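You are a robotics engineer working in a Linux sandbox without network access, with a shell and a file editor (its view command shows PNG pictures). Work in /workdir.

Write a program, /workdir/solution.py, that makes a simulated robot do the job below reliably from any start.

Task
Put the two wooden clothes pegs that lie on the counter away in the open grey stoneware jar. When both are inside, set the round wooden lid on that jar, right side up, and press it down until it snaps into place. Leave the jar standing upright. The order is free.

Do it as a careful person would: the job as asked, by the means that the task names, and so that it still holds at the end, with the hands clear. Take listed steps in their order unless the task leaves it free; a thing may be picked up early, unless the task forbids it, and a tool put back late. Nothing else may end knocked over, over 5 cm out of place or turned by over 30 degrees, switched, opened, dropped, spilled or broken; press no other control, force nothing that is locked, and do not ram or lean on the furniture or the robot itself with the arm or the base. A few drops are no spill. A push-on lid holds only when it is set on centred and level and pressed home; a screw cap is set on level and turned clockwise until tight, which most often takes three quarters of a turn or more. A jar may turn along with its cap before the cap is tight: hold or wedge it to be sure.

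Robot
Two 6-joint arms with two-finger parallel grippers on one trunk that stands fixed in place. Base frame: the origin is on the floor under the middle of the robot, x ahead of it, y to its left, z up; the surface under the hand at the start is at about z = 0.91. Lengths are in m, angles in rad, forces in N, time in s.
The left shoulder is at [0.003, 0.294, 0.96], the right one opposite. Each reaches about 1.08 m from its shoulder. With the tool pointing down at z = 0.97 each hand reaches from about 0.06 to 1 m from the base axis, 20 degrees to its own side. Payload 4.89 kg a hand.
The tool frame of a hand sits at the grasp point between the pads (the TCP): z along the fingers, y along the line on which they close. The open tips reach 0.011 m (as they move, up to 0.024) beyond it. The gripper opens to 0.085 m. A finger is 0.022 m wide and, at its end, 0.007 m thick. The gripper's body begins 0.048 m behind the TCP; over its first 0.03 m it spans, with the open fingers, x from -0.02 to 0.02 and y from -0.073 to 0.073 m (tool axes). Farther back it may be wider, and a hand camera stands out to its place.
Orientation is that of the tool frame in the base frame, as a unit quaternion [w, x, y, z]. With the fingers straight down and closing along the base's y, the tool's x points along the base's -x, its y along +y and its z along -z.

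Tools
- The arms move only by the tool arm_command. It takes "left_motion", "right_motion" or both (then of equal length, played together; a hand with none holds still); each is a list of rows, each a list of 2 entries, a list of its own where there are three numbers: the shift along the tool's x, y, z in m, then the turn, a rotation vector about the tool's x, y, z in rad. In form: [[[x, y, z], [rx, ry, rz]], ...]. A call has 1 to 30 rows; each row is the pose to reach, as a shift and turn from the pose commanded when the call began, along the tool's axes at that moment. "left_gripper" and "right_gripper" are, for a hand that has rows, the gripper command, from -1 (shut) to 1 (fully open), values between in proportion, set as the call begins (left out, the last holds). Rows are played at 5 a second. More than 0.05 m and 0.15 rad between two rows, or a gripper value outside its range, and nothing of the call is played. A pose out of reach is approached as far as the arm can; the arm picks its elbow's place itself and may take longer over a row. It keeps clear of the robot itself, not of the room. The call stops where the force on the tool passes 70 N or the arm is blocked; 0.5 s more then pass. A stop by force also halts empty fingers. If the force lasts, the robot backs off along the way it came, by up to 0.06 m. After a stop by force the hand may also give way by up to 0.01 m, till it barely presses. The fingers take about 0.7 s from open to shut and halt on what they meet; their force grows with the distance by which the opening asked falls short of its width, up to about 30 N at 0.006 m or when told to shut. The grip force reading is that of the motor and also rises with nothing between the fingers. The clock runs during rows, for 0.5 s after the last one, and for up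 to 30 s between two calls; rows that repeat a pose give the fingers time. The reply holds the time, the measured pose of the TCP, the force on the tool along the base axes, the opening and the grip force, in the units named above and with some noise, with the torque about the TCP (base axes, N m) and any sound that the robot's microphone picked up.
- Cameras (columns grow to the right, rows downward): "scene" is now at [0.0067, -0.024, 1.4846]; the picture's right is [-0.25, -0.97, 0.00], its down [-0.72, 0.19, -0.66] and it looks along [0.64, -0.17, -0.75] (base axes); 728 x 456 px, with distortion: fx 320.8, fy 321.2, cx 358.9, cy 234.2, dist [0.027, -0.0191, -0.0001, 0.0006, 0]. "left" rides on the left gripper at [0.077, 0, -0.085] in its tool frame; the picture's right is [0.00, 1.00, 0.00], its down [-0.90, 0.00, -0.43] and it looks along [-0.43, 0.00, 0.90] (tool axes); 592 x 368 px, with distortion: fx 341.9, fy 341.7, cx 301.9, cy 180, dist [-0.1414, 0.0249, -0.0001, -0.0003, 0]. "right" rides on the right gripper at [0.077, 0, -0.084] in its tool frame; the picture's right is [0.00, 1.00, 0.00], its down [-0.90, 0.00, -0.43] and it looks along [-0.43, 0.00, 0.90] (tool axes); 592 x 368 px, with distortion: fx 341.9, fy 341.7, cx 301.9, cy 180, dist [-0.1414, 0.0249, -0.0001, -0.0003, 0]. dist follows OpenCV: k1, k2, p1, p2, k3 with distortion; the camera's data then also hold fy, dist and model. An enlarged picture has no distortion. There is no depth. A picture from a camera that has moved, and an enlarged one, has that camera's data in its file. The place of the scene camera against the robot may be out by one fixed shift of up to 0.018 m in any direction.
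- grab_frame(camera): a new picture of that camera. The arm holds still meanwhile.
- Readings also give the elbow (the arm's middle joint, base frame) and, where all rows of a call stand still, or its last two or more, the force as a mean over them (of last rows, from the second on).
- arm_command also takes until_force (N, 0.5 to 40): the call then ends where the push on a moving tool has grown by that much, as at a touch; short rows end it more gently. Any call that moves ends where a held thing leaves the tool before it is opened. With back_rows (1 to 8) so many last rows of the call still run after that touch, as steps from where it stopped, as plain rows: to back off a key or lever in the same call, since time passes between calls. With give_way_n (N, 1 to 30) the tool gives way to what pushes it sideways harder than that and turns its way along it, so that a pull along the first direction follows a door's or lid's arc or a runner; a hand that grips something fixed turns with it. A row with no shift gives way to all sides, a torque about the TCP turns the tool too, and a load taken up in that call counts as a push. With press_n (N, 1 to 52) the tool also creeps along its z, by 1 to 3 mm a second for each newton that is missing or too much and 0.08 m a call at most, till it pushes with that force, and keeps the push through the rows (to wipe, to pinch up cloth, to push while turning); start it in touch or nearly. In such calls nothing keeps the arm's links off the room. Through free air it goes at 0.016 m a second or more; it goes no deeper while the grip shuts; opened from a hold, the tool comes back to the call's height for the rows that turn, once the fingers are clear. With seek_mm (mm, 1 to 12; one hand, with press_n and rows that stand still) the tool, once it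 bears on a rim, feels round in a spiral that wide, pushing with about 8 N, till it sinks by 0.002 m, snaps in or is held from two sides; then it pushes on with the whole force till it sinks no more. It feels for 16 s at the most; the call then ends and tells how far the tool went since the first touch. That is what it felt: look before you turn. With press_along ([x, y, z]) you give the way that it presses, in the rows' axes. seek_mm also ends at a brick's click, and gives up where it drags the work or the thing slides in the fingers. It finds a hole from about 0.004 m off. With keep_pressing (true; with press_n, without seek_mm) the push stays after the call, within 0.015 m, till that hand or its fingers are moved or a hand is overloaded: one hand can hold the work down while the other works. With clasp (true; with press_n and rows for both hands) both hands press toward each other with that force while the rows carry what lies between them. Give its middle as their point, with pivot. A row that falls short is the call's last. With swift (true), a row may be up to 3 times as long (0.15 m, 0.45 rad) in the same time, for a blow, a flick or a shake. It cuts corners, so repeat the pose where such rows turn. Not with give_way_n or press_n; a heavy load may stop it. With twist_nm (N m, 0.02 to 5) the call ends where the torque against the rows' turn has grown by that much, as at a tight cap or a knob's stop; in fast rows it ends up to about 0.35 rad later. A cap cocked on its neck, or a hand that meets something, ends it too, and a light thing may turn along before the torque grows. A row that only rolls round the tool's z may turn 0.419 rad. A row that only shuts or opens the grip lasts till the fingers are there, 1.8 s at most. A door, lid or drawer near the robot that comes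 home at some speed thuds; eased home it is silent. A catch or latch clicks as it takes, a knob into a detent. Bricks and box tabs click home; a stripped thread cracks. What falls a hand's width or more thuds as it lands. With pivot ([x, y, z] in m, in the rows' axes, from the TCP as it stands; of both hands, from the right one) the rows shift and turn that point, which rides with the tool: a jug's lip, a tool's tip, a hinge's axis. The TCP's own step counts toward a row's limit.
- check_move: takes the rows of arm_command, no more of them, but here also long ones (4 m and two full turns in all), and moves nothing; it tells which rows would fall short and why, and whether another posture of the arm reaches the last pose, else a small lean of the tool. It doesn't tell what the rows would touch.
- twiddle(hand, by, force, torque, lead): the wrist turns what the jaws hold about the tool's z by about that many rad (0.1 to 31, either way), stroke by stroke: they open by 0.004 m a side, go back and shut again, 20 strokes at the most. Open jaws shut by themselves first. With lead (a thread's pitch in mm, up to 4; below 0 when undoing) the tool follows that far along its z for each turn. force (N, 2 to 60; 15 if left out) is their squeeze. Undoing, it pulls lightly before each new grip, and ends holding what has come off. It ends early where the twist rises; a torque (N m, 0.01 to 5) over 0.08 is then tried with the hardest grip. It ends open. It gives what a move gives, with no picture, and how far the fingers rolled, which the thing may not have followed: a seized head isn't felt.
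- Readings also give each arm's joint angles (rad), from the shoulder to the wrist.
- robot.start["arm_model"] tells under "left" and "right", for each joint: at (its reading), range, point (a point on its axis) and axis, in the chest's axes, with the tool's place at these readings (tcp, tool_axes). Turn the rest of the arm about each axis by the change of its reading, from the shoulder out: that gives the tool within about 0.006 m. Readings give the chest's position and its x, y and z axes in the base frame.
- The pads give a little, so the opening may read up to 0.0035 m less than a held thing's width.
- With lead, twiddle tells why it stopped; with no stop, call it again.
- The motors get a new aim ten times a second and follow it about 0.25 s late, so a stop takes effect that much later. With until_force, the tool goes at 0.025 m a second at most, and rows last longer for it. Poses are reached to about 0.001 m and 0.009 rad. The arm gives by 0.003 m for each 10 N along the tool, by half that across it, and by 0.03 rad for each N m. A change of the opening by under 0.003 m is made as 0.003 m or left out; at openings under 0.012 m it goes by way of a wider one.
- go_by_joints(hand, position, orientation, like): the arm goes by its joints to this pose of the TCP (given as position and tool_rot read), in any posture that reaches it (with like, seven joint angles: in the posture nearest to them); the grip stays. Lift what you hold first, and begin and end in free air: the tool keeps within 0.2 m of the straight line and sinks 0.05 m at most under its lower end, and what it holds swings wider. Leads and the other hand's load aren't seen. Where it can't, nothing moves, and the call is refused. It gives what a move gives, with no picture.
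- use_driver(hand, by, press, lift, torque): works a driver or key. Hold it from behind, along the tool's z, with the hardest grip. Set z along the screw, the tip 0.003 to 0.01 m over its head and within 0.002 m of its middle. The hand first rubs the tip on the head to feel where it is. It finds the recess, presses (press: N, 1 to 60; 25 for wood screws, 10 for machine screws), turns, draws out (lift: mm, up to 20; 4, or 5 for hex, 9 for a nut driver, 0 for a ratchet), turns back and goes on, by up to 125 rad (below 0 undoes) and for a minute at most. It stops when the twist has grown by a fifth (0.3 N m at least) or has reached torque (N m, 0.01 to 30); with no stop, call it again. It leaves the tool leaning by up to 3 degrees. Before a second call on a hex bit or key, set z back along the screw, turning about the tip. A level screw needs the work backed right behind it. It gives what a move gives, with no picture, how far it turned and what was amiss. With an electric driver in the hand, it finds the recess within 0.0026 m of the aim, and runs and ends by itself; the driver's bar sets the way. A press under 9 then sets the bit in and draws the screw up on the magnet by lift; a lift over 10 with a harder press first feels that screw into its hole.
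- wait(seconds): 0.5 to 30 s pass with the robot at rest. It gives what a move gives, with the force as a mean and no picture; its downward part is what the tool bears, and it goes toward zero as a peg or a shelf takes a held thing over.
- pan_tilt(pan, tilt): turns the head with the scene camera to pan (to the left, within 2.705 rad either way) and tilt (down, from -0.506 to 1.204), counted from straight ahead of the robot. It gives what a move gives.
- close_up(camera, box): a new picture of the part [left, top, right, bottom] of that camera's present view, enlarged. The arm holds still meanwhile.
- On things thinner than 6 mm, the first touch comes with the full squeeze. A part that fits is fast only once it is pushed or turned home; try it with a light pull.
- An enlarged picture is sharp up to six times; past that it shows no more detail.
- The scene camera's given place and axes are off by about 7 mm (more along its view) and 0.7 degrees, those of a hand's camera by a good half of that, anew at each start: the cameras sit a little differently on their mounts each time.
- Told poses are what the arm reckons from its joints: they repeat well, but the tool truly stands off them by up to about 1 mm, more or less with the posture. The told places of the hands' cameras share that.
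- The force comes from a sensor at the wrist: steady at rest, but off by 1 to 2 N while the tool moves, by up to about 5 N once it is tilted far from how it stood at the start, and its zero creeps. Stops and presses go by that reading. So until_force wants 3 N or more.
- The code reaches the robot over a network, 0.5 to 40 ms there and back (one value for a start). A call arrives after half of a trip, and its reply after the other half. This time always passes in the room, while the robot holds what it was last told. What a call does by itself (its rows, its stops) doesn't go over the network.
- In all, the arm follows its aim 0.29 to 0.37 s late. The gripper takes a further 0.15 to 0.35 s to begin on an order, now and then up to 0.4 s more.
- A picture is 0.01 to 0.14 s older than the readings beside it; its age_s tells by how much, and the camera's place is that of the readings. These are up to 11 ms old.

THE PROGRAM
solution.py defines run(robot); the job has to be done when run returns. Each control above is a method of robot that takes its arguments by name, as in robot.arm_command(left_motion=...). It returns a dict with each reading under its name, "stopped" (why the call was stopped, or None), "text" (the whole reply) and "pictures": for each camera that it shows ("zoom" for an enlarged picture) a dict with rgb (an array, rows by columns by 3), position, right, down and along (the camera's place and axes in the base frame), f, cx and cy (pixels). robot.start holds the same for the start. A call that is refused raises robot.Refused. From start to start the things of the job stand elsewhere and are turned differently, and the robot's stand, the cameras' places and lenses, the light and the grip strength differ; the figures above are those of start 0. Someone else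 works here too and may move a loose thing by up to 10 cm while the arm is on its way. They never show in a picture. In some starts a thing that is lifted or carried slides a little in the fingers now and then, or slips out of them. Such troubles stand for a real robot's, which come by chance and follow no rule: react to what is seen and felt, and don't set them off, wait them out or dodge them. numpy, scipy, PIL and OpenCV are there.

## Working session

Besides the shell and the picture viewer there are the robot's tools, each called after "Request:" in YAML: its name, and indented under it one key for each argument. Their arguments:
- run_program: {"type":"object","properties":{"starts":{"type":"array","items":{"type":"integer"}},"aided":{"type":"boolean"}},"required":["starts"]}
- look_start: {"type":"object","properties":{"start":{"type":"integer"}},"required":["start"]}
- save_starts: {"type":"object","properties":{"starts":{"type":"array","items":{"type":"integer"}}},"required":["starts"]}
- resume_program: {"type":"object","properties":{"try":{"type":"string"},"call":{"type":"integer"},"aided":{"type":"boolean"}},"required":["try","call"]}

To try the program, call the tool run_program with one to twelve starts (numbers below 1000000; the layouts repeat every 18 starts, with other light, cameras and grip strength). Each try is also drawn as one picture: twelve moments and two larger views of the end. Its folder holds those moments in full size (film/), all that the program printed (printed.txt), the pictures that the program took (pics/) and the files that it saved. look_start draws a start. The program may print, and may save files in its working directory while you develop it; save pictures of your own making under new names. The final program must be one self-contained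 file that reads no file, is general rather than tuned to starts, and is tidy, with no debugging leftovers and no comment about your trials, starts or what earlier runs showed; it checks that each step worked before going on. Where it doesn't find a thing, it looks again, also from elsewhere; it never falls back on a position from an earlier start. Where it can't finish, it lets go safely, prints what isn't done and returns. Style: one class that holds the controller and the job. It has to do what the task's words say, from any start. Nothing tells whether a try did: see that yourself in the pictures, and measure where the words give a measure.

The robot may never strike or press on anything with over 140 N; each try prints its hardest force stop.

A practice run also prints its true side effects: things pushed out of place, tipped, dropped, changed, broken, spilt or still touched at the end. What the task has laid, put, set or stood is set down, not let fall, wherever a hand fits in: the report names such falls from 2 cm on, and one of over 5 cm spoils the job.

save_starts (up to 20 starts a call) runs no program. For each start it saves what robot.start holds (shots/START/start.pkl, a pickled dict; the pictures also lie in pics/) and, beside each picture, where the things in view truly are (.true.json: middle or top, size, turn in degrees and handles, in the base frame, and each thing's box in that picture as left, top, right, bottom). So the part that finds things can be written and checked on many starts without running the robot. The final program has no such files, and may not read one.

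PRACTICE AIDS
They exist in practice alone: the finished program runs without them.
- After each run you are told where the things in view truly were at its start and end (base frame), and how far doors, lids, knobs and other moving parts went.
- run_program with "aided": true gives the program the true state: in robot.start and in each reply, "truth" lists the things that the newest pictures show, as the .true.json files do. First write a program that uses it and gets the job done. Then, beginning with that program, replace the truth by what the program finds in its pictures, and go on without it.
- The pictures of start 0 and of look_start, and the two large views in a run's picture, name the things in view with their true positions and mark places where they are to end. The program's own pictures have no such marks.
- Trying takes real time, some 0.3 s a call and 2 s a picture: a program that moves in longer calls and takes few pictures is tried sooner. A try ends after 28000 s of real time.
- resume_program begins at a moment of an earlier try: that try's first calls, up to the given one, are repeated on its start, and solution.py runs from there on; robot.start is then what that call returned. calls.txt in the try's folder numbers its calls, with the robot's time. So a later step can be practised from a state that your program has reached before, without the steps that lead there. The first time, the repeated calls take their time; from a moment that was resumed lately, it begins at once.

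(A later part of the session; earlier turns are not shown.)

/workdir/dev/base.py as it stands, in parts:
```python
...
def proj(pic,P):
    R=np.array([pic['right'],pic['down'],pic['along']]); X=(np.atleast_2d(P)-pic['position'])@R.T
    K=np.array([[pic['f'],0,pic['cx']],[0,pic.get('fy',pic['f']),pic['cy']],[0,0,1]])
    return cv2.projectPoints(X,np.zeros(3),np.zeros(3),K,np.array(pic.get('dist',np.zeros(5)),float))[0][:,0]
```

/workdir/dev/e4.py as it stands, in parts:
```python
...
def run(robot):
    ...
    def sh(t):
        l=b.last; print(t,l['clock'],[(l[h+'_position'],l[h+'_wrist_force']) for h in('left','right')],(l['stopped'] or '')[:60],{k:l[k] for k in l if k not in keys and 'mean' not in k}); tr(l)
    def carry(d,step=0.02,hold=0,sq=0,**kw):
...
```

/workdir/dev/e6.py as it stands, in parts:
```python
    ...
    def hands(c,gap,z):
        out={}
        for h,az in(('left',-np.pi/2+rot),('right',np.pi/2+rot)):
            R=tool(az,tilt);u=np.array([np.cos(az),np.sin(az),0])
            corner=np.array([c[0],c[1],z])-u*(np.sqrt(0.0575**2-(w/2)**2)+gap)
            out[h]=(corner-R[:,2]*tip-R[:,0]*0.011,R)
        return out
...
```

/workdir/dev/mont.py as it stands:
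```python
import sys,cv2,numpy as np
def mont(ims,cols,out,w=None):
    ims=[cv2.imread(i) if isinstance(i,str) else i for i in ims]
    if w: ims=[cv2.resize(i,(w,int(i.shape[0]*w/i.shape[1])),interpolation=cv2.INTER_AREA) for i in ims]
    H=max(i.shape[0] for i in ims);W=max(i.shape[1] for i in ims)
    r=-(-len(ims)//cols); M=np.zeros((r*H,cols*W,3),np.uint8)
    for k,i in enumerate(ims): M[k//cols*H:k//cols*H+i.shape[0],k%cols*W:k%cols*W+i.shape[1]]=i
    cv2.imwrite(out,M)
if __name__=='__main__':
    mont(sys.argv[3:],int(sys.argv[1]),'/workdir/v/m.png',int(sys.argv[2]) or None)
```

Request:
run_program:
  starts: [13]
  aided: true

```text
start 13: the program ran to its end; ended at 5 s after 7 calls; force stops 0; side effects: none; picture: runs/009_start13/film.png
truly, at the start (base frame, m): clothes peg middle [0.379, -0.031, 0.915], turned -169.0 degrees; clothes peg middle [0.441, -0.494, 0.915], turned 116.0 degrees; stoneware jar middle [0.555, -0.012, 0.971], turned -139.0 degrees; clothes peg leg middle [0.376, -0.04, 0.915], turned to -0.0 degrees (shut 0.0, open 16.0); lid middle [0.46, 0.15, 0.924], turned -90.0 degrees; radish seed dish middle [0.68, -0.34, 0.933], turned -90.0 degrees; clothes peg leg middle [0.432, -0.494, 0.915], turned to -0.0 degrees (shut 0.0, open 16.0); mesh lid middle [0.7, -0.1, 0.919], turned -90.0 degrees
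truly, at the end (base frame, m): clothes peg middle [0.379, -0.031, 0.915], turned -169.0 degrees; stoneware jar top [0.555, -0.012, 0.914], turned -139.0 degrees; clothes peg middle [0.441, -0.494, 0.915], turned 116.0 degrees; stoneware jar middle [0.555, -0.012, 0.971], turned -139.0 degrees; clothes peg leg middle [0.432, -0.494, 0.915], turned to -0.0 degrees (shut 0.0, open 16.0); kitchen scale tare button middle [0.568, -0.571, 0.929], slid to -0.0 (shut 0.0, open 0.002)
truly, parts that move: clothes peg leg turns from 0 (shut) to 16 (open) degrees: -0 at the start, -0 to -0 on the way, -0 at the end; clothes peg leg turns from 0 (shut) to 16 (open) degrees: -0 at the start, -0 to -0 on the way, -0 at the end; clothes peg leg turns from 0 (shut) to 16 (open) degrees: -0 at the start, -0 to -0 on the way, -0 at the end; kitchen scale tare button slides from 0 (shut) to 2 (open) mm: -0 at the start, -0 to -0 on the way, -0 at the end
{'stopped': None, 'text': 'every row is in reach', 'every row is in reach': '', 'pictures': {}}
{'stopped': None, 'text': 'every row is in reach', 'every row is in reach': '', 'pictures': {}}
{'stopped': None, 'text': 'right hand would fall short: row 4, 5, 6 (row 4: the arm would meet the other arm; short by 0.029 m and 0.0 rad; no clear posture reaches the last pose from here; it does with the tool turned by [0.367, -0.367, 0.0] rad about the base axes)', 'right hand would fall short': 'row 4, 5, 6 (row 4: the arm would meet the other arm; short by 0.029 m and 0.0 rad; no clear posture reaches the last pose from here; it does with the tool turned by [0.367, -0.367, 0.0] rad about the base axes)', 'pictures': {}}
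{'stopped': None, 'text': 'every row is in reach', 'every row is in reach': '', 'pictures': {}}
STOP stopped in row 14 (right hand): the arm was blocked; the commanded pose is now the measured one
[-0.937, -0.529, 0.0, 1.646, 1.115, 1.562, -0.937] [-0.965, -0.499, 0.0, 1.655, 1.15, 1.562, -0.963]
```

```bash
cd /workdir; python3 dev/mont.py 2 0 $(ls runs/009_start13/pics/*.png | tail -1) $(ls runs/009_start13/film/*.png | tail -1)
```

```text
(no output)
```

View /workdir/v/m.png

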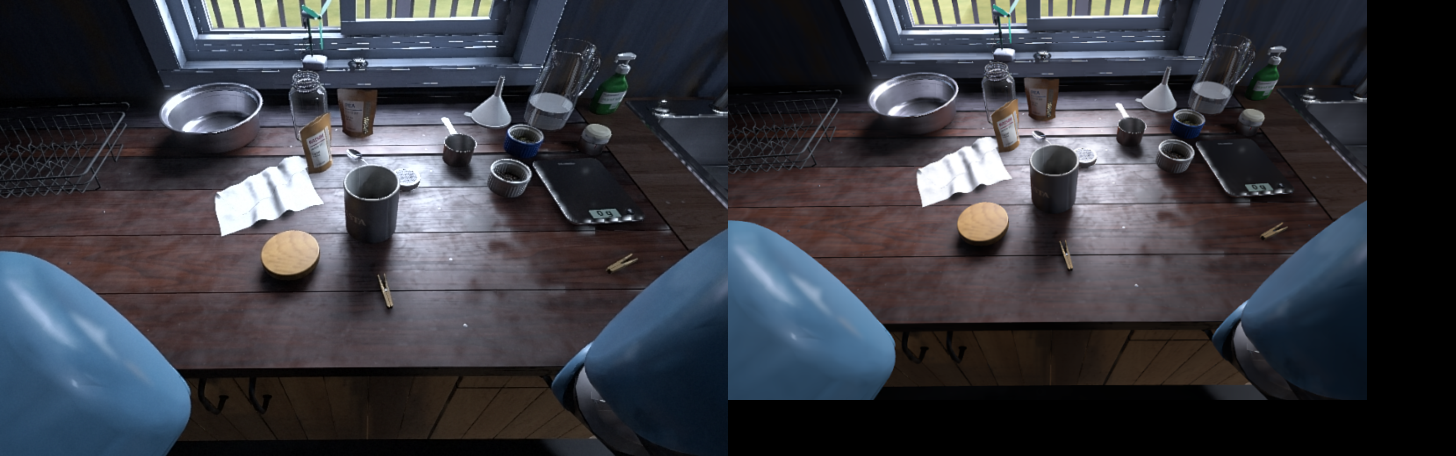

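View /workdir/runs/009_start13/film.png

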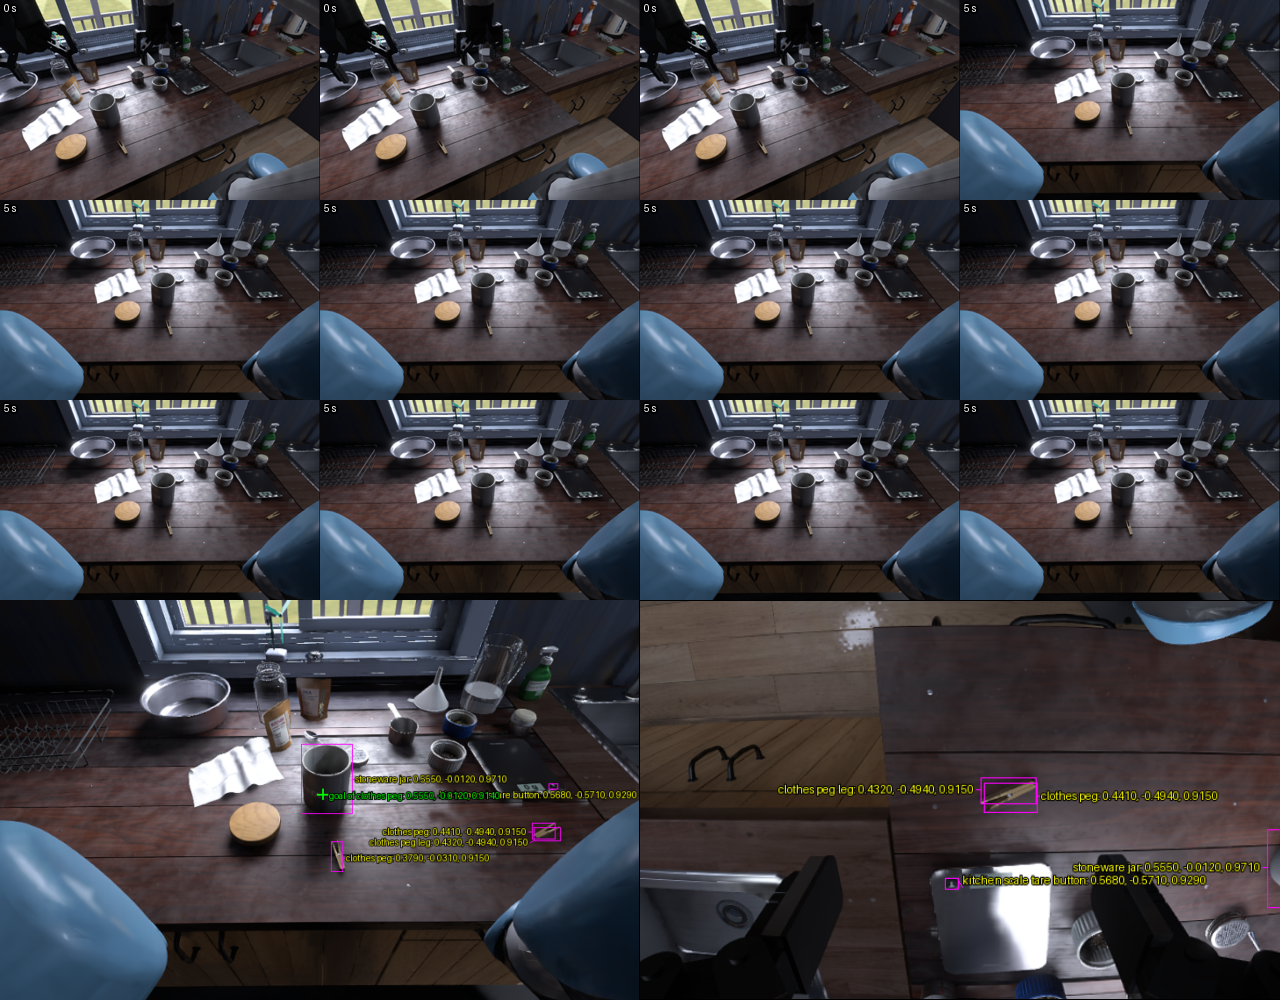

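```bash
cd /workdir
cat > dev/v1.py <<'EOF'
import sys; sys.path.insert(0,'dev')
from base import *
from mont import mont
def ortho(pic,c,half,res):
    xs=np.arange(-half[0],half[0],res)+c[0]; ys=np.arange(-half[1],half[1],res)+c[1]
    X,Y=np.meshgrid(xs,ys,indexing='ij')
    P=np.stack([X,Y,np.full_like(X,c[2])],-1)
    uv=proj(pic,P.reshape(-1,3)).reshape(*X.shape,2).astype(np.float32)
    return cv2.remap(pic['rgb'],uv,None,cv2.INTER_LINEAR)
def wood(im):
    f=im.astype(np.float32); return (f[...,1]-f[...,2])/(f.mean(-1)+15)
ims=[]
for i in (0,14,15,17):
    p=pickle.load(open(f'shots/{i}/start.pkl','rb'))['pictures']['scene']
    o=ortho(p,[0.5,-0.1,0.92],[0.35,0.55],0.003)
    ims+=[o[...,::-1],cv2.applyColorMap(np.clip(wood(o)*255+100,0,255).astype(np.uint8),cv2.COLORMAP_TURBO)]
for f,c in (('002_start0/peg','right'),('002_start0/lidtop','left'),('004_start0/after1','right'),('004_start0/pre0','right')):
    o=cv2.resize(pickle.load(open(f'runs/{f}.pkl','rb'))['pictures'][c]['rgb'],(367,228),interpolation=cv2.INTER_AREA)
    ims+=[o[...,::-1],cv2.applyColorMap(np.clip(wood(o)*255+100,0,255).astype(np.uint8),cv2.COLORMAP_TURBO)]
for f,c,P in (('002_start0/peg','right',[0.424,-0.381,0.92]),('004_start0/pre1','right',[0.424,-0.381,0.92])):
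    o=ortho(pickle.load(open(f'runs/{f}.pkl','rb'))['pictures'][c],P,[0.06,0.06],0.00025)
    o=cv2.warpAffine(o,cv2.getRotationMatrix2D((240,240),43,1),(480,480))[130:350,57:423]
    for k in range(0,366,40): o[:8,k]=255
    for k in range(0,220,40): o[k,:8]=255
    ims+=[o[...,::-1],cv2.applyColorMap(np.clip(wood(o)*255+100,0,255).astype(np.uint8),cv2.COLORMAP_TURBO)]
mont(ims,4,'v/m.png')
EOF
python3 dev/v1.py
```

```text
(no output)
```

View /workdir/v/m.png

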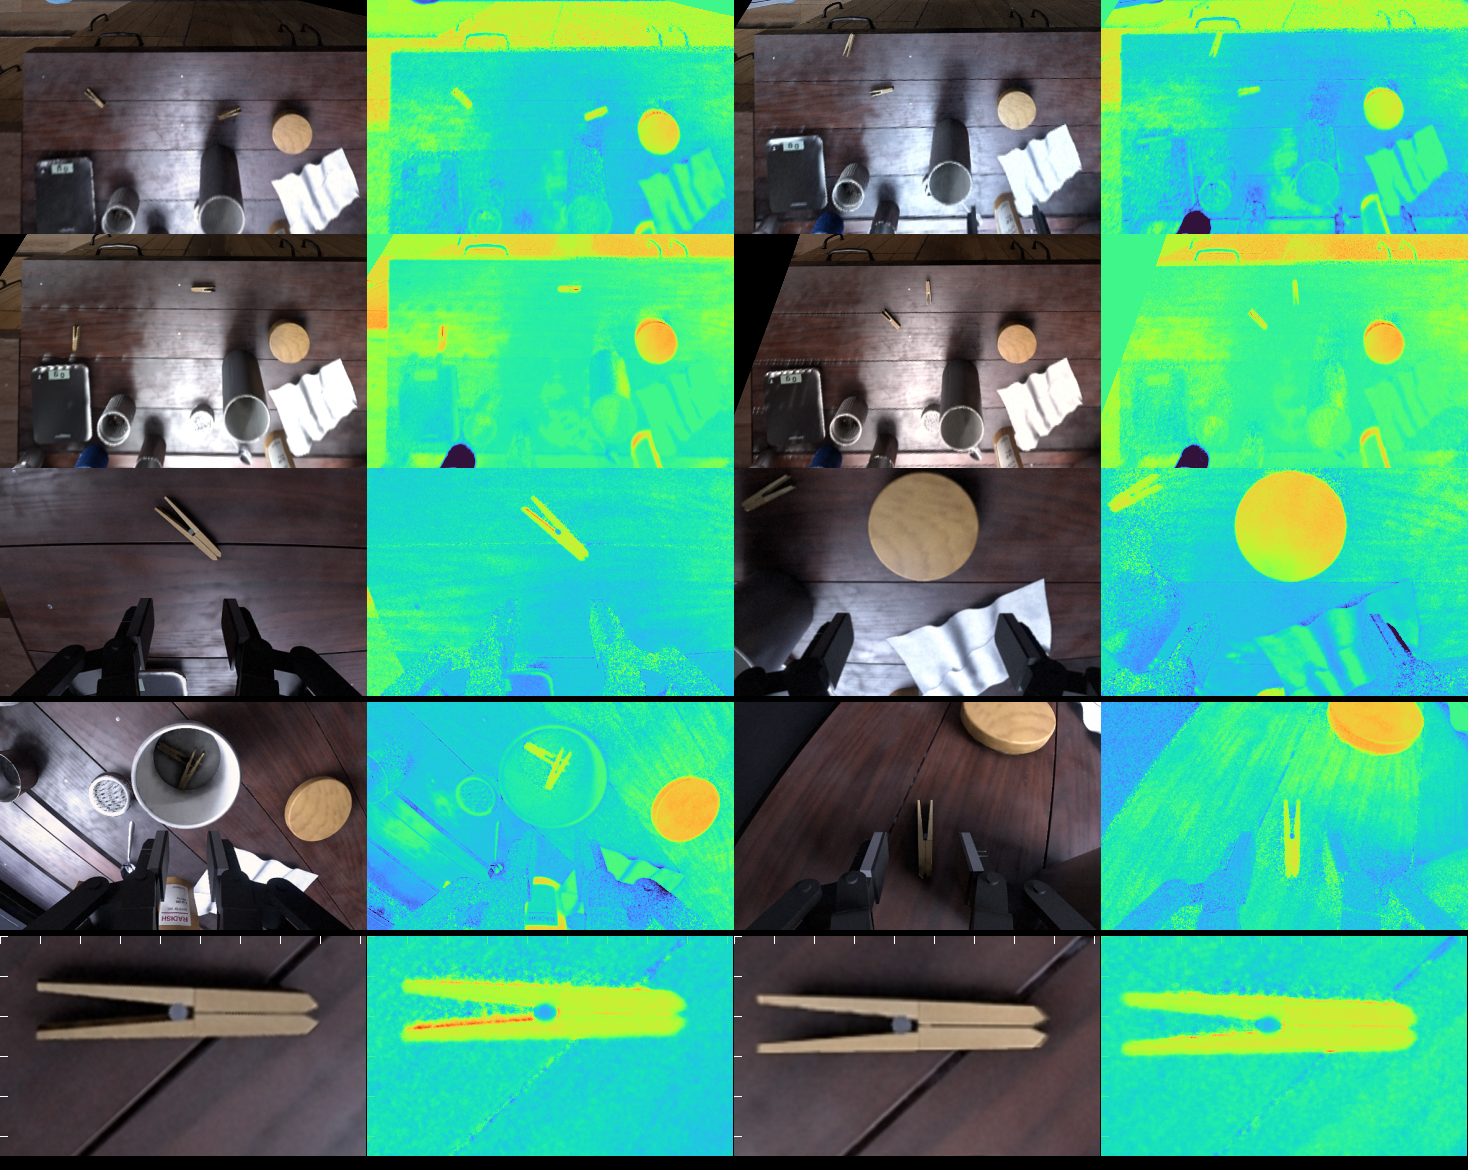

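Request:
save_starts:
  starts: [18,19,20,21,22,23,24,25,26,27,28,29,30,31,32,33,34,35,36,37]

```text
shots/18: start.pkl, pics/000_scene.true.json, pics/000_right.true.json, pics/000_left.true.json
shots/19: start.pkl, pics/000_scene.true.json, pics/000_right.true.json, pics/000_left.true.json
shots/20: start.pkl, pics/000_scene.true.json, pics/000_right.true.json, pics/000_left.true.json
shots/21: start.pkl, pics/000_scene.true.json, pics/000_right.true.json, pics/000_left.true.json
shots/22: start.pkl, pics/000_scene.true.json, pics/000_right.true.json, pics/000_left.true.json
shots/23: start.pkl, pics/000_scene.true.json, pics/000_right.true.json, pics/000_left.true.json
shots/24: start.pkl, pics/000_scene.true.json, pics/000_right.true.json, pics/000_left.true.json
shots/25: start.pkl, pics/000_scene.true.json, pics/000_right.true.json, pics/000_left.true.json
shots/26: start.pkl, pics/000_scene.true.json, pics/000_right.true.json, pics/000_left.true.json
shots/27: start.pkl, pics/000_scene.true.json, pics/000_right.true.json, pics/000_left.true.json
shots/28: start.pkl, pics/000_scene.true.json, pics/000_right.true.json, pics/000_left.true.json
shots/29: start.pkl, pics/000_scene.true.json, pics/000_right.true.json, pics/000_left.true.json
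shots/30: start.pkl, pics/000_scene.true.json, pics/000_right.true.json, pics/000_left.true.json
shots/31: start.pkl, pics/000_scene.true.json, pics/000_right.true.json, pics/000_left.true.json
shots/32: start.pkl, pics/000_scene.true.json, pics/000_right.true.json, pics/000_left.true.json
shots/33: start.pkl, pics/000_scene.true.json, pics/000_right.true.json, pics/000_left.true.json
shots/34: start.pkl, pics/000_scene.true.json, pics/000_right.true.json, pics/000_left.true.json
shots/35: start.pkl, pics/000_scene.true.json, pics/000_right.true.json, pics/000_left.true.json
shots/36: start.pkl, pics/000_scene.true.json, pics/000_right.true.json, pics/000_left.true.json
shots/37: start.pkl, pics/000_scene.true.json, pics/000_right.true.json, pics/000_left.true.json
```

```bash
cd /workdir; mkdir -p src; cat > src/0head.py <<'EOF'
"""Put two clothes pegs into the stoneware jar and press its wooden lid home."""
import cv2
import numpy as np
from scipy.optimize import least_squares, minimize
from scipy.spatial.transform import Rotation

HANDS = ("left", "right")
SIDE = {"left": 1.0, "right": -1.0}
UP = np.array([0.0, 0.0, 1.0])

# The things, in metres.
COUNTER = 0.91
JAR_RADIUS = 0.0555
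JAR_HEIGHT = 0.122
JAR_WALL = 0.004
RIM = COUNTER + JAR_HEIGHT
LID_RADIUS = 0.0575
LID_HEIGHT = 0.0275
LID_PLUG = 0.010
PEG_LENGTH = 0.072
PEG_HEIGHT = 0.010
PEG_COUNT = 2

# The gripper.
FULL_OPENING = 0.085
FINGER_HALF_WIDTH = 0.011


class PegsIntoJar:
EOF
cat > src/3vision.py <<'EOF'
    # ------------------------------------------------------------------ pictures

    @staticmethod
    def project(picture, points):
        """Pixel columns and rows of points in the base frame; far outside for those behind the lens."""
        axes = np.array([picture["right"], picture["down"], picture["along"]])
        local = (np.asarray(points) - picture["position"]) @ axes.T
        depth = np.maximum(local[..., 2], 1e-6)
        x, y = local[..., 0] / depth, local[..., 1] / depth
        r2 = x * x + y * y
        k1, k2, p1, p2, k3 = picture.get("dist", np.zeros(5))
        gain = 1 + r2 * (k1 + r2 * (k2 + r2 * k3))
        u = picture["f"] * (x * gain + 2 * p1 * x * y + p2 * (r2 + 2 * x * x))
        v = picture.get("fy", picture["f"]) * (y * gain + p1 * (r2 + 2 * y * y) + 2 * p2 * x * y)
        pixels = np.stack([u + picture["cx"], v + picture["cy"]], -1)
        return np.where((r2 < 4)[..., None], pixels, -1e3)

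    def sample(self, picture, points):
        """The colours at a 2-D array of points, and which of the points are in view."""
        pixels = self.project(picture, points).astype(np.float32)
        rows, columns = picture["rgb"].shape[:2]
        seen = np.all((pixels >= 0) & (pixels <= [columns - 1, rows - 1]), axis=-1)
        colours = cv2.remap(picture["rgb"].astype(np.float32), pixels, None, cv2.INTER_LINEAR,
                            borderMode=cv2.BORDER_REPLICATE)
        return colours, seen

    def plan_view(self, picture, centre, half, cell):
        """The picture laid on the level plane through centre: its points, colours and part in view."""
        x, y = (np.arange(-h, h + cell / 2, cell) for h in np.broadcast_to(half, 2))
        points = np.stack(np.meshgrid(x, y, 0.0, indexing="ij"), -1)[:, :, 0] + centre
        return (points, *self.sample(picture, points))

    @staticmethod
    def woodiness(colours, dark=25.0):
        """How yellow the colours are, which sets pale wood off from red-brown and grey."""
        return colours @ np.float32([-0.4, 1.4, -1.0]) / (colours.mean(-1) + dark)

    @staticmethod
    def peaks(score, least, apart, most):
        """Indices of the highest cells of a score map that lie some cells apart."""
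        score, found = score.astype(np.float32), []
        while len(found) < most and score.max() >= least:
            row, column = np.unravel_index(score.argmax(), score.shape)
            found.append((row, column))
            cv2.circle(score, (int(column), int(row)), int(apart), -1.0, -1)
        return found

    @staticmethod
    def ring_score(image, seen, radius, faint):
        """For each cell, how well the edges at that radius (in cells) run round it, from -1 to 1."""
        image = cv2.GaussianBlur(image, (0, 0), 1.0)
        down, across = np.gradient(image)
        weight = seen / (cv2.GaussianBlur(down ** 2 + across ** 2, (0, 0), 1.0) + faint ** 2)
        reach = int(radius) + 5
        row, column = np.mgrid[-reach:reach + 1, -reach:reach + 1]
        ring = np.exp(-0.5 * ((np.hypot(row, column) - radius) / 1.2) ** 2)
        angle = 2 * np.arctan2(column, row)
        parts = ((down ** 2 - across ** 2, np.cos(angle)), (2 * down * across, np.sin(angle)))
        return sum(cv2.filter2D(np.float32(field * weight), -1, np.float32(ring * wave / ring.sum()),
                                borderType=cv2.BORDER_CONSTANT) for field, wave in parts)

    def spot_jars(self, picture, around, half, least=0.3):
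        """Rough middles of grey rings with the size and height of the jar's rim, likeliest first."""
        cell = 0.002
        points, colours, seen = self.plan_view(picture, [*around[:2], RIM], np.add(half, 0.07), cell)
        score = self.ring_score(np.log(colours.mean(-1) + 20), seen, (JAR_RADIUS - JAR_WALL / 2) / cell, 0.03)
        wood = self.woodiness(colours)
        score[cv2.medianBlur(np.uint8(wood > np.median(wood) + 0.2), 31) > 0] = 0
        return [(points[at], score[at]) for at in self.peaks(score, least, 0.05 / cell, 3)]

    def spot_lids(self, picture, around, half, top, least=0.1):
        """Rough middles of wooden discs of the lid's size at the height top, likeliest first."""
        cell = 0.003
        points, colours, seen = self.plan_view(picture, [*around[:2], top], np.add(half, 0.08), cell)
        wood = self.woodiness(colours)
        wood = (wood - np.median(wood)) * seen
        distance = np.hypot(*np.mgrid[-28:29, -28:29]) * cell
        disc, surround = distance < LID_RADIUS, abs(distance - LID_RADIUS - 0.012) < 0.012
        contrast = cv2.filter2D(wood, -1, np.float32(disc / disc.sum() - surround / surround.sum()))
        score = contrast * np.clip(2 * self.ring_score(wood, seen, LID_RADIUS / cell, 0.02), 0.5, 1)
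        return [(points[at], score[at]) for at in self.peaks(score, least, 0.08 / cell, 3)]

    def spot_pegs(self, picture, around, half, least=0.05):
        """Rough middles and headings of wooden bars of a peg's size on the counter, likeliest first."""
        cell = 0.002
        points, colours, seen = self.plan_view(picture, [*around[:2], COUNTER + 0.7 * PEG_HEIGHT], half, cell)
        wood = self.woodiness(colours, 40.0)
        x, y = np.mgrid[-26:27, -26:27] * cell
        headings, scores = np.arange(0, np.pi, np.pi / 18), []
        for heading in headings:
            along, across = x * np.cos(heading) + y * np.sin(heading), y * np.cos(heading) - x * np.sin(heading)

            def patch(at_along, at_across, half_length, half_width):
                box = (np.clip((half_length - abs(along - at_along)) / cell + 0.5, 0, 1)
                       * np.clip((half_width - abs(across - at_across)) / cell + 0.5, 0, 1))
                return cv2.filter2D(wood, -1, np.float32(box / box.sum()))

            body = np.minimum(patch(-0.017, 0, 0.017, 0.006), patch(0.017, 0, 0.017, 0.006))
            beside = np.maximum(patch(0, -0.014, 0.034, 0.003), patch(0, 0.014, 0.034, 0.003))
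            beyond = np.maximum(patch(-0.044, 0, 0.003, 0.006), patch(0.044, 0, 0.003, 0.006))
            scores.append((body - np.maximum(beside, beyond)) * seen)
        score, best = np.max(scores, 0), np.argmax(scores, 0)
        return [(points[at], headings[best[at]], score[at]) for at in self.peaks(score, least, 0.02 / cell, 6)]
EOF
cat > dev/v2.py <<'EOF'
import pickle,json,time,sys
exec(open('src/0head.py').read()+open('src/3vision.py').read())
J=PegsIntoJar()
for i in range(38):
    p=pickle.load(open(f'shots/{i}/start.pkl','rb'))['pictures']['scene']
    T=json.load(open(f'shots/{i}/pics/000_scene.true.json'))['things']
    def err(n,q): return min(np.linalg.norm(np.array(t['centre'][:2])-q[:2]) for t in T if t['name']==n and 'centre' in t)*1000
    A,H=[0.5,-0.05],[0.3,0.6];t=time.time()
    print(i,'J',' '.join('%.2f/%d'%(s,err('stoneware jar',q)) for q,s in J.spot_jars(p,A,H,0.1)[:2]),'L',' '.join('%.2f/%d'%(s,err('lid',q)) for q,s in J.spot_lids(p,A,H,0.935,0.01)[:2]),
      'P',' '.join('%.2f/%d'%(s,err('clothes peg',q)) for q,h,s in J.spot_pegs(p,A,H,0.01)[:4]),'%.1fs'%(time.time()-t))
EOF
python3 dev/v2.py
```

```text
0 J 0.84/30 0.52/217 L 0.19/27 0.04/198 P 0.15/30 0.10/28 0.04/170 0.03/197 1.4s
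1 J 0.77/24 0.49/242 L 0.19/21 0.04/800 P 0.13/22 0.11/22 0.04/343 0.04/234 1.3s
2 J 0.83/13 0.52/284 L 0.19/14 0.08/725 P 0.14/13 0.13/7 0.06/387 0.06/382 1.3s
3 J 0.87/22 0.48/262 L 0.20/17 0.06/727 P 0.12/21 0.11/24 0.08/613 0.08/598 1.3s
4 J 0.69/11 0.45/193 L 0.17/8 0.04/377 P 0.11/12 0.08/10 0.05/606 0.03/186 1.3s
5 J 0.66/18 0.48/101 L 0.19/17 0.04/419 P 0.13/13 0.11/14 0.06/338 0.06/418 1.3s
6 J 0.83/5 0.46/259 L 0.20/13 0.11/727 P 0.14/12 0.12/12 0.08/447 0.06/474 1.4s
7 J 0.83/4 0.51/535 L 0.18/4 0.11/727 P 0.12/5 0.12/9 0.08/395 0.07/421 1.3s
8 J 0.85/18 0.48/199 L 0.21/10 0.06/724 P 0.15/17 0.10/10 0.08/409 0.08/380 1.4s
9 J 0.81/10 0.51/197 L 0.22/9 0.10/705 P 0.11/12 0.10/15 0.07/568 0.04/602 1.3s
10 J 0.80/9 0.51/476 L 0.19/14 0.13/717 P 0.12/16 0.10/9 0.07/523 0.06/542 1.3s
11 J 0.75/19 0.48/281 L 0.21/23 0.12/726 P 0.12/17 0.09/18 0.07/449 0.04/218 1.3s
12 J 0.81/21 0.57/271 L 0.20/12 0.06/724 P 0.12/15 0.10/13 0.08/537 0.08/546 1.3s
13 J 0.72/23 0.47/270 L 0.19/25 0.06/711 P 0.10/22 0.09/20 0.08/375 0.06/455 1.3s
14 J 0.68/4 0.51/232 L 0.20/9 0.10/724 P 0.13/7 0.06/493 0.05/22 0.05/15 1.4s
15 J 0.86/9 0.55/576 L 0.17/9 0.11/726 P 0.13/7 0.13/0 0.08/522 0.08/502 1.4s
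16 J 0.77/12 0.52/224 L 0.19/9 0.09/735 P 0.10/11 0.06/414 0.06/399 0.04/95 1.3s
17 J 0.75/4 0.54/531 L 0.17/9 0.09/731 P 0.10/7 0.07/11 0.06/482 0.05/514 1.3s
18 J 0.81/8 0.52/224 L 0.19/6 0.06/839 P 0.12/15 0.12/14 0.05/393 0.05/393 1.2s
19 J 0.84/19 0.51/257 L 0.21/11 0.04/568 P 0.14/22 0.13/18 0.04/294 0.04/15 1.2s
20 J 0.72/26 0.50/516 L 0.18/23 0.05/690 P 0.14/20 0.13/20 0.05/280 0.05/570 1.2s
21 J 0.72/10 0.48/254 L 0.18/4 0.09/702 P 0.11/13 0.10/13 0.05/575 0.03/312 1.3s
22 J 0.81/19 0.53/194 L 0.18/19 0.04/810 P 0.12/20 0.09/19 0.04/220 0.04/183 1.2s
23 J 0.73/8 0.46/269 L 0.21/0 0.09/695 P 0.12/10 0.11/14 0.08/361 0.04/401 1.3s
24 J 0.86/5 0.51/261 L 0.18/13 0.11/725 P 0.12/6 0.11/13 0.07/449 0.07/360 1.3s
25 J 0.81/14 0.56/520 L 0.19/15 0.11/709 P 0.13/18 0.13/10 0.08/389 0.06/417 1.3s
26 J 0.70/16 0.52/185 L 0.20/9 0.12/705 P 0.13/11 0.13/14 0.07/375 0.04/395 1.3s
27 J 0.58/7 0.53/472 L 0.23/18 0.10/707 P 0.13/17 0.12/13 0.06/546 0.04/133 1.3s
28 J 0.77/5 0.52/187 L 0.17/4 0.08/727 P 0.12/3 0.09/1 0.06/399 0.06/389 1.3s
29 J 0.81/14 0.56/531 L 0.21/12 0.12/703 P 0.13/12 0.10/12 0.08/472 0.04/15 1.3s
30 J 0.83/6 0.49/265 L 0.19/11 0.11/722 P 0.11/5 0.11/5 0.07/528 0.04/588 1.3s
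31 J 0.68/6 0.48/379 L 0.19/10 0.09/720 P 0.11/6 0.11/14 0.06/400 0.05/154 1.3s
32 J 0.86/9 0.55/516 L 0.18/9 0.10/726 P 0.13/13 0.08/490 0.07/9 0.06/528 1.3s
33 J 0.78/8 0.52/574 L 0.21/10 0.11/722 P 0.13/3 0.13/9 0.07/481 0.04/152 1.3s
34 J 0.81/14 0.52/213 L 0.20/12 0.10/703 P 0.12/11 0.07/385 0.05/21 0.05/15 1.3s
35 J 0.74/2 0.51/252 L 0.21/5 0.10/717 P 0.13/9 0.11/4 0.08/491 0.05/510 1.3s
36 J 0.64/28 0.48/467 L 0.20/24 0.07/694 P 0.13/16 0.12/25 0.07/356 0.06/340 1.3s
37 J 0.83/17 0.50/278 L 0.19/16 0.04/337 P 0.13/18 0.10/18 0.04/280 0.04/22 1.3s
```

```bash
cd /workdir; cat > dev/v3.py <<'EOF'
import pickle,json,time,sys
sys.path.insert(0,'dev');from mont import mont
exec(open('src/0head.py').read()+open('src/3vision.py').read())
J=PegsIntoJar();ims=[]
for i in (14,34,27):
    p=pickle.load(open(f'shots/{i}/start.pkl','rb'))['pictures']['scene']
    A,H=[0.5,-0.05],[0.34,0.6]
    pts,col,seen=J.plan_view(p,[*A,0.917],H,0.002)
    o=col[...,::-1].astype(np.uint8).copy()
    for q,h,s in J.spot_pegs(p,A,H,0.04):
        c=(int((q[1]-pts[0,0,1])/0.002),int((q[0]-pts[0,0,0])/0.002));cv2.circle(o,c,22,(0,255,0));cv2.putText(o,'%.2f'%s,(c[0]+20,c[1]),0,0.4,(0,255,255))
    for q,s in J.spot_lids(p,A,H,0.935,0.05):
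        c=(int((q[1]-pts[0,0,1])/0.002),int((q[0]-pts[0,0,0])/0.002));cv2.circle(o,c,32,(0,0,255));print(q,s)
    ims+=[o,cv2.applyColorMap(np.clip(J.woodiness(col,100)*900+100,0,255).astype(np.uint8),cv2.COLORMAP_TURBO)]
mont(ims,2,'v/m.png')
EOF
python3 dev/v3.py
```

```text
[0.461 0.191 0.935] 0.2034282
[ 0.878 -0.394  0.935] 0.063511014
[0.455 0.26  0.935] 0.20445237
[ 0.866 -0.325  0.935] 0.07459677
[0.92  0.269 0.935] 0.06067377
[0.458 0.182 0.935] 0.23182452
[ 0.869 -0.376  0.935] 0.058534525
[0.911 0.185 0.935] 0.05648335
```

View /workdir/v/m.png

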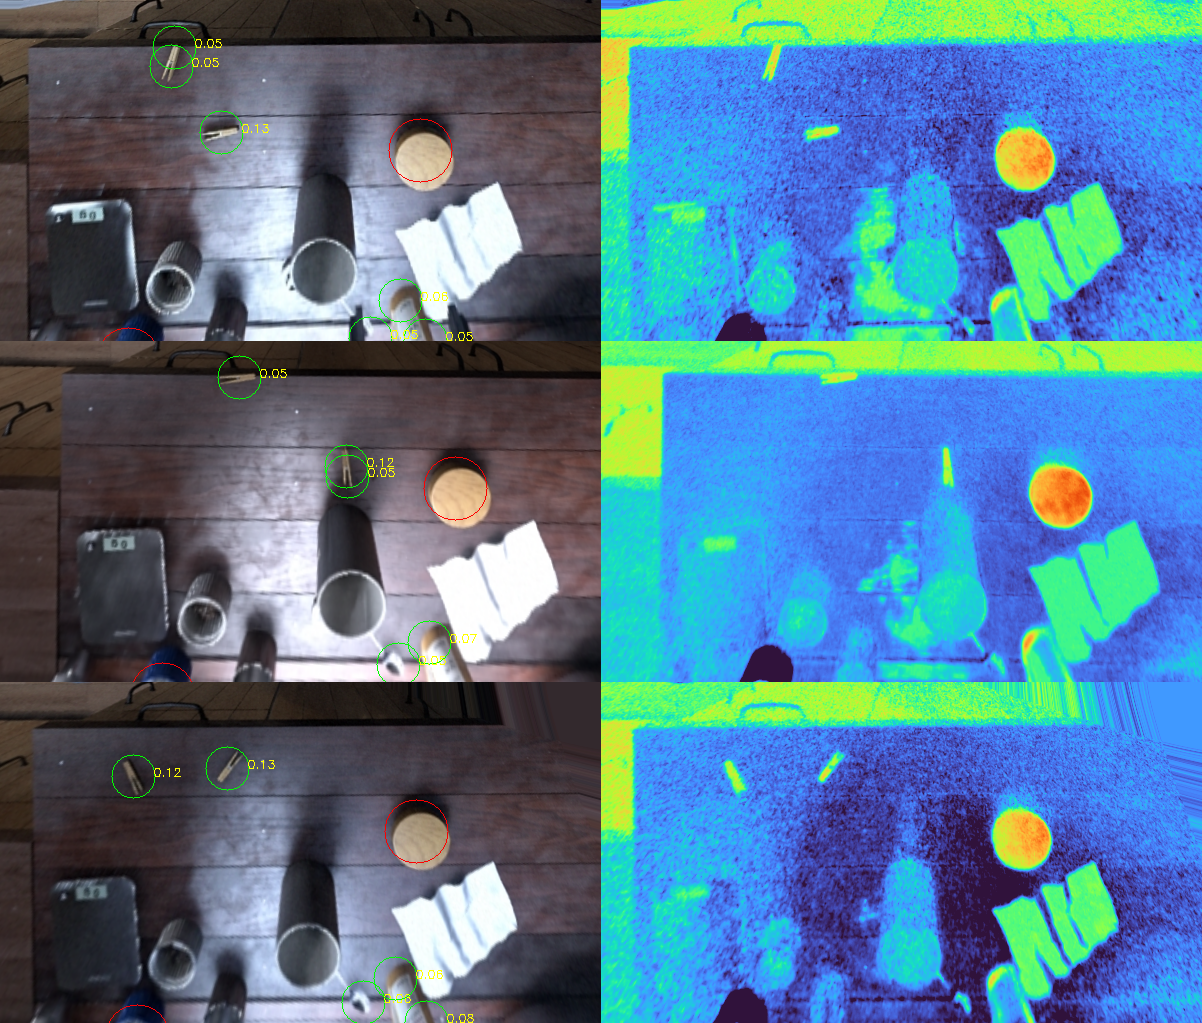

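```bash
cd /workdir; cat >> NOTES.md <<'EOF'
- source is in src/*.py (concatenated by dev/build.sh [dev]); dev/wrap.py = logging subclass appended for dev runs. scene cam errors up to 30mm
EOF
cat > src/0head.py <<'EOF'
"""Put two clothes pegs into the stoneware jar and press its wooden lid home.

A pose is [x, y, z, heading, lean]: the TCP, the level direction of the hand's camera side,
and the angle by which the fingers point from straight down toward that direction.
"""
import cv2
import numpy as np
from scipy.optimize import least_squares, minimize
from scipy.spatial.transform import Rotation

HANDS = ("left", "right")
SIDE = {"left": 1.0, "right": -1.0}
OTHER = {"left": "right", "right": "left"}
UP = np.array([0.0, 0.0, 1.0])

# The things, in metres.
COUNTER = 0.91
JAR_RADIUS = 0.0555
JAR_WALL = 0.004
RIM = COUNTER + 0.122
LID_RADIUS = 0.0575
LID_HEIGHT = 0.0275
LID_PLUG = 0.010
PEG_LENGTH = 0.072
PEG_HEIGHT = 0.010
PEG_COUNT = 2

# The gripper.
FULL_OPENING = 0.085
FINGER_HALF_WIDTH = 0.011

# The way of working.
TRAVEL_HEIGHT = RIM + 0.11
REACH_MIDDLE, REACH_HALF = (0.48, 0.0), (0.32, 0.66)
CLASP_LEAN = np.radians(35)
CLASP_FORCE = 14.0


class PegsIntoJar:
    """The controller and the job."""

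    def __init__(self, robot):
        self.robot = robot
        self.state = robot.start
        self.heard = []
        self.aim, self.aim_axes, self.arms, self.lens = {}, {}, {}, {}
        for hand in HANDS:
            self.adopt_measured(hand)
            position, axes = self.measured(hand)
            self.arms[hand] = self.arm_geometry(hand)
            self.lens[hand] = axes.T @ (robot.start["pictures"][hand]["position"] - position)
        self.lens_error = {}
        self.scene_error = np.zeros(3)
        self.jar = None
        self.lid = None
        self.pegs = []
        self.clutter_from = np.inf
        self.stowed = 0

EOF
cat > src/1motion.py <<'EOF'
    # ------------------------------------------------------------------ poses

    @staticmethod
    def wrap(angle):
        return (angle + np.pi) % (2 * np.pi) - np.pi

    @staticmethod
    def toward(heading):
        return np.array([np.cos(heading), np.sin(heading), 0.0])

    @staticmethod
    def apart(one, other):
        """The level distance between two points or poses."""
        return np.hypot(one[0] - other[0], one[1] - other[1])

    @staticmethod
    def shifted(pose, shift):
        return np.array([*(pose[:3] + shift), *pose[3:]])

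    @staticmethod
    def axes(heading, lean):
        """The tool's x, y and z as columns."""
        ch, sh, cl, sl = np.cos(heading), np.sin(heading), np.cos(lean), np.sin(lean)
        return np.array([[ch * cl, sh, ch * sl], [sh * cl, -ch, sh * sl], [sl, 0.0, -cl]])

    @staticmethod
    def tip_length(opening):
        """How far the finger tips reach beyond the TCP."""
        return np.interp(opening, [0.015, 0.043, 0.07, FULL_OPENING], [0.024, 0.022, 0.0165, 0.011])

    def pose_with(self, local, point, heading, lean):
        """The pose that brings a point given in the tool frame to a point in the base frame."""
        return np.array([*(point - self.axes(heading, lean) @ local), heading, lean])

    # ------------------------------------------------------------------ moving

    def measured(self, hand):
        w, x, y, z = self.state[hand + "_tool_rot"]
        return np.array(self.state[hand + "_position"]), Rotation.from_quat([x, y, z, w]).as_matrix()

    def opening(self, hand):
        return self.state[hand + "_grip_width"]

    def force(self, hand):
        return np.array(self.state[hand + "_wrist_force"])

    def adopt_measured(self, hand):
        position, axes = self.measured(hand)
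        heading, lean = np.arctan2(axes[0, 1], -axes[1, 1]), np.arctan2(axes[2, 0], -axes[2, 2])
        self.aim[hand], self.aim_axes[hand] = np.array([*position, heading, lean]), axes

    def rows(self, hand, path):
        """Poses as shifts and turns from the pose last commanded."""
        back = self.aim_axes[hand].T
        return [[(back @ (pose[:3] - self.aim[hand][:3])).tolist(),
                 Rotation.from_matrix(back @ self.axes(*pose[3:])).as_rotvec().tolist()] for pose in path]

    @staticmethod
    def row_count(start, end, step):
        change = end - start
        return max(1, int(np.ceil(max(np.linalg.norm(change[:3]) / step, np.linalg.norm(change[3:]) / 0.13))))

    def play(self, paths, opening=None, **options):
        """Play paths of equal length, one for each hand named. Gives why that was stopped, or None."""
        for first in range(0, len(next(iter(paths.values()))), 22):
            call = dict(options)
            for hand, path in paths.items():
                call[hand + "_motion"] = self.rows(hand, path[first:first + 22])
                if opening is not None:
                    call[hand + "_gripper"] = float(np.clip(2 * opening / FULL_OPENING - 1, -1, 1))
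            self.state = self.robot.arm_command(**call)
            if self.state.get("heard"):
                self.heard.append(str(self.state["heard"]))
            stopped = self.state["stopped"]
            for hand, path in paths.items():
                end = path[first:first + 22][-1]
                self.aim[hand], self.aim_axes[hand] = np.array(end), self.axes(*end[3:])
                if np.linalg.norm(self.measured(hand)[0] - end[:3]) > 0.02:
                    stopped = stopped or "the arm fell short"
            if stopped:
                for hand in paths:
                    self.adopt_measured(hand)
                return stopped
        return None

    def move(self, goals, step=0.03, dwell=0, **options):
        """Take the hands named straight to their poses, together."""
        ends = {}
        for hand, goal in goals.items():
            ends[hand] = np.array(goal)
            ends[hand][3] = self.aim[hand][3] + self.wrap(goal[3] - self.aim[hand][3])
        count = max(self.row_count(self.aim[hand], end, step) for hand, end in ends.items())
        return self.play({hand: [*np.linspace(self.aim[hand], end, count + 1)[1:]] + [end] * dwell
                          for hand, end in ends.items()}, **options)

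    def shift(self, hands, shift, **options):
        return self.move({hand: self.shifted(self.aim[hand], shift) for hand in hands}, **options)

    def grip(self, hand, opening):
        if abs(self.opening(hand) - opening) > 0.003:
            self.play({hand: [self.aim[hand]]}, opening)

    def descend(self, goals, touch=7.0):
        """Go gently to poses near other things. Gives how far short of them a touch ended it."""
        for hand in goals:
            self.aim[hand][:3] = self.measured(hand)[0]
        self.move(goals, step=0.01, until_force=touch)
        return max(np.linalg.norm(self.aim[hand][:3] - goal[:3]) for hand, goal in goals.items())

    def rise(self, hands, height=TRAVEL_HEIGHT, step=0.03):
        """Take empty hands straight up."""
        for _ in range(3):
            goals = {hand: self.shifted(self.aim[hand], UP * (height - self.aim[hand][2]))
                     for hand in hands if self.aim[hand][2] < height - 0.005}
            if not goals or not self.move(goals, step):
                return

    def travel(self, hand, goals, height=TRAVEL_HEIGHT):
        """Go over the things to the first of some poses that can be reached; tells if it got there."""
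        for goal in goals:
            path = self.plan(hand, goal, height)
            if path is not None:
                return not self.play({hand: path})
        return False

    def park(self, *hands):
        """Take hands to their own sides, out of the other's way and of the head's view."""
        for hand in hands:
            place = np.array([0.42, 0.33 * SIDE[hand], COUNTER + 0.37])
            if np.linalg.norm(self.aim[hand][:3] - place) > 0.01:
                self.rise([hand])
                headings = (self.aim[hand][3], np.pi, np.pi / 2, -np.pi / 2)
                self.travel(hand, [np.array([*place, heading, 0.0]) for heading in headings])

EOF
cat > src/2plan.py <<'EOF'
    # ------------------------------------------------------------------ planning

    def arm_geometry(self, hand):
        """The arm's joints and tool in the base frame, as they stand at the start."""
        model = self.state["arm_model"][hand]
        chest = np.array(self.state["chest axes"])
        return {"at": np.array(model["at"]), "range": np.array(model["range"]), "tool": self.measured(hand),
                "points": model["point"] @ chest + self.state["chest position"], "axes": model["axis"] @ chest}

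    def forward(self, hand, joints):
        """The joints' points and axes and the tool's place and axes at these joint angles."""
        arm = self.arms[hand]
        turn, shift, points, axes = np.eye(3), np.zeros(3), [], []
        for point, axis, angle in zip(arm["points"], arm["axes"], joints - arm["at"]):
            points.append(turn @ point + shift)
            axes.append(turn @ axis)
            about = cv2.Rodrigues(axes[-1] * angle)[0]
            turn, shift = about @ turn, about @ (shift - points[-1]) + points[-1]
        return np.array(points), np.array(axes), turn @ arm["tool"][0] + shift, turn @ arm["tool"][1]

    def solve(self, hand, pose, joints):
        """Joint angles near the given ones that reach a pose within their ranges, or None."""
        wanted, found = self.axes(*pose[3:]), joints
        low, high = self.arms[hand]["range"].T
        for _ in range(8):
            points, axes, tcp, tool = self.forward(hand, found)
            error = np.concatenate([pose[:3] - tcp, cv2.Rodrigues(wanted @ tool.T)[0].ravel()])
            if np.linalg.norm(error) < 0.002:
                free = (low == high) | ((found > low + 0.05) & (found < high - 0.05)) | (abs(found) <= abs(joints))
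                return found if free.all() and abs(found - joints).max() < 0.5 else None
            jacobian = np.hstack([np.cross(axes, tcp - points), axes])
            found = found + jacobian @ np.linalg.solve(jacobian.T @ jacobian + 1e-5 * np.eye(6), error)
        return None

    def hand_balls(self, pose, opening):
        """The gripper as balls [x, y, z, radius]; the first four are the fingers."""
        half, tip = opening / 2, self.tip_length(opening)
        pairs = [(half + 0.005, tip - 0.011, 0.012), (half + 0.012, tip - 0.036, 0.016),
                 (0.024 + 0.85 * half, tip - 0.052, 0.017), (0.044 + 0.25 * half, -0.062, 0.021)]
        balls = np.array([[0, side * y, z, radius] for y, z, radius in pairs for side in (1, -1)]
                         + [[0, 0, -0.06, 0.025], [0, 0, -0.115, 0.044], [0.08, 0, -0.09, 0.026],
                            [-0.043, 0, -0.09, 0.02], [-0.043, 0, -0.115, 0.02]])
        balls[:, :3] = balls[:, :3] @ self.axes(*pose[3:]).T + pose[:3]
        return balls

    def arm_balls(self, hand, joints):
        """The forearm and the wrist as balls."""
        points, axes, _, _ = self.forward(hand, joints)
        elbow, first, second, flange = points[3:]
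        third = flange + axes[6] * ((second - flange) @ axes[6])
        return np.array([[*point, 0.055] for point in np.linspace(elbow, first, 6)]
                        + [[*point, 0.078] for point in (first, (first + second) / 2, second, third)]
                        + [[*(third + flange) / 2, 0.05], [*flange, 0.045]])

    def posts(self):
        """The things that are in the way, as upright cylinders [x, y, top, radius]."""
        posts = [[*(middle + self.toward(heading) * along)[:2], COUNTER + PEG_HEIGHT, 0.012]
                 for middle, heading in self.pegs for along in (-0.026, 0.0, 0.026)]
        if self.jar is not None:
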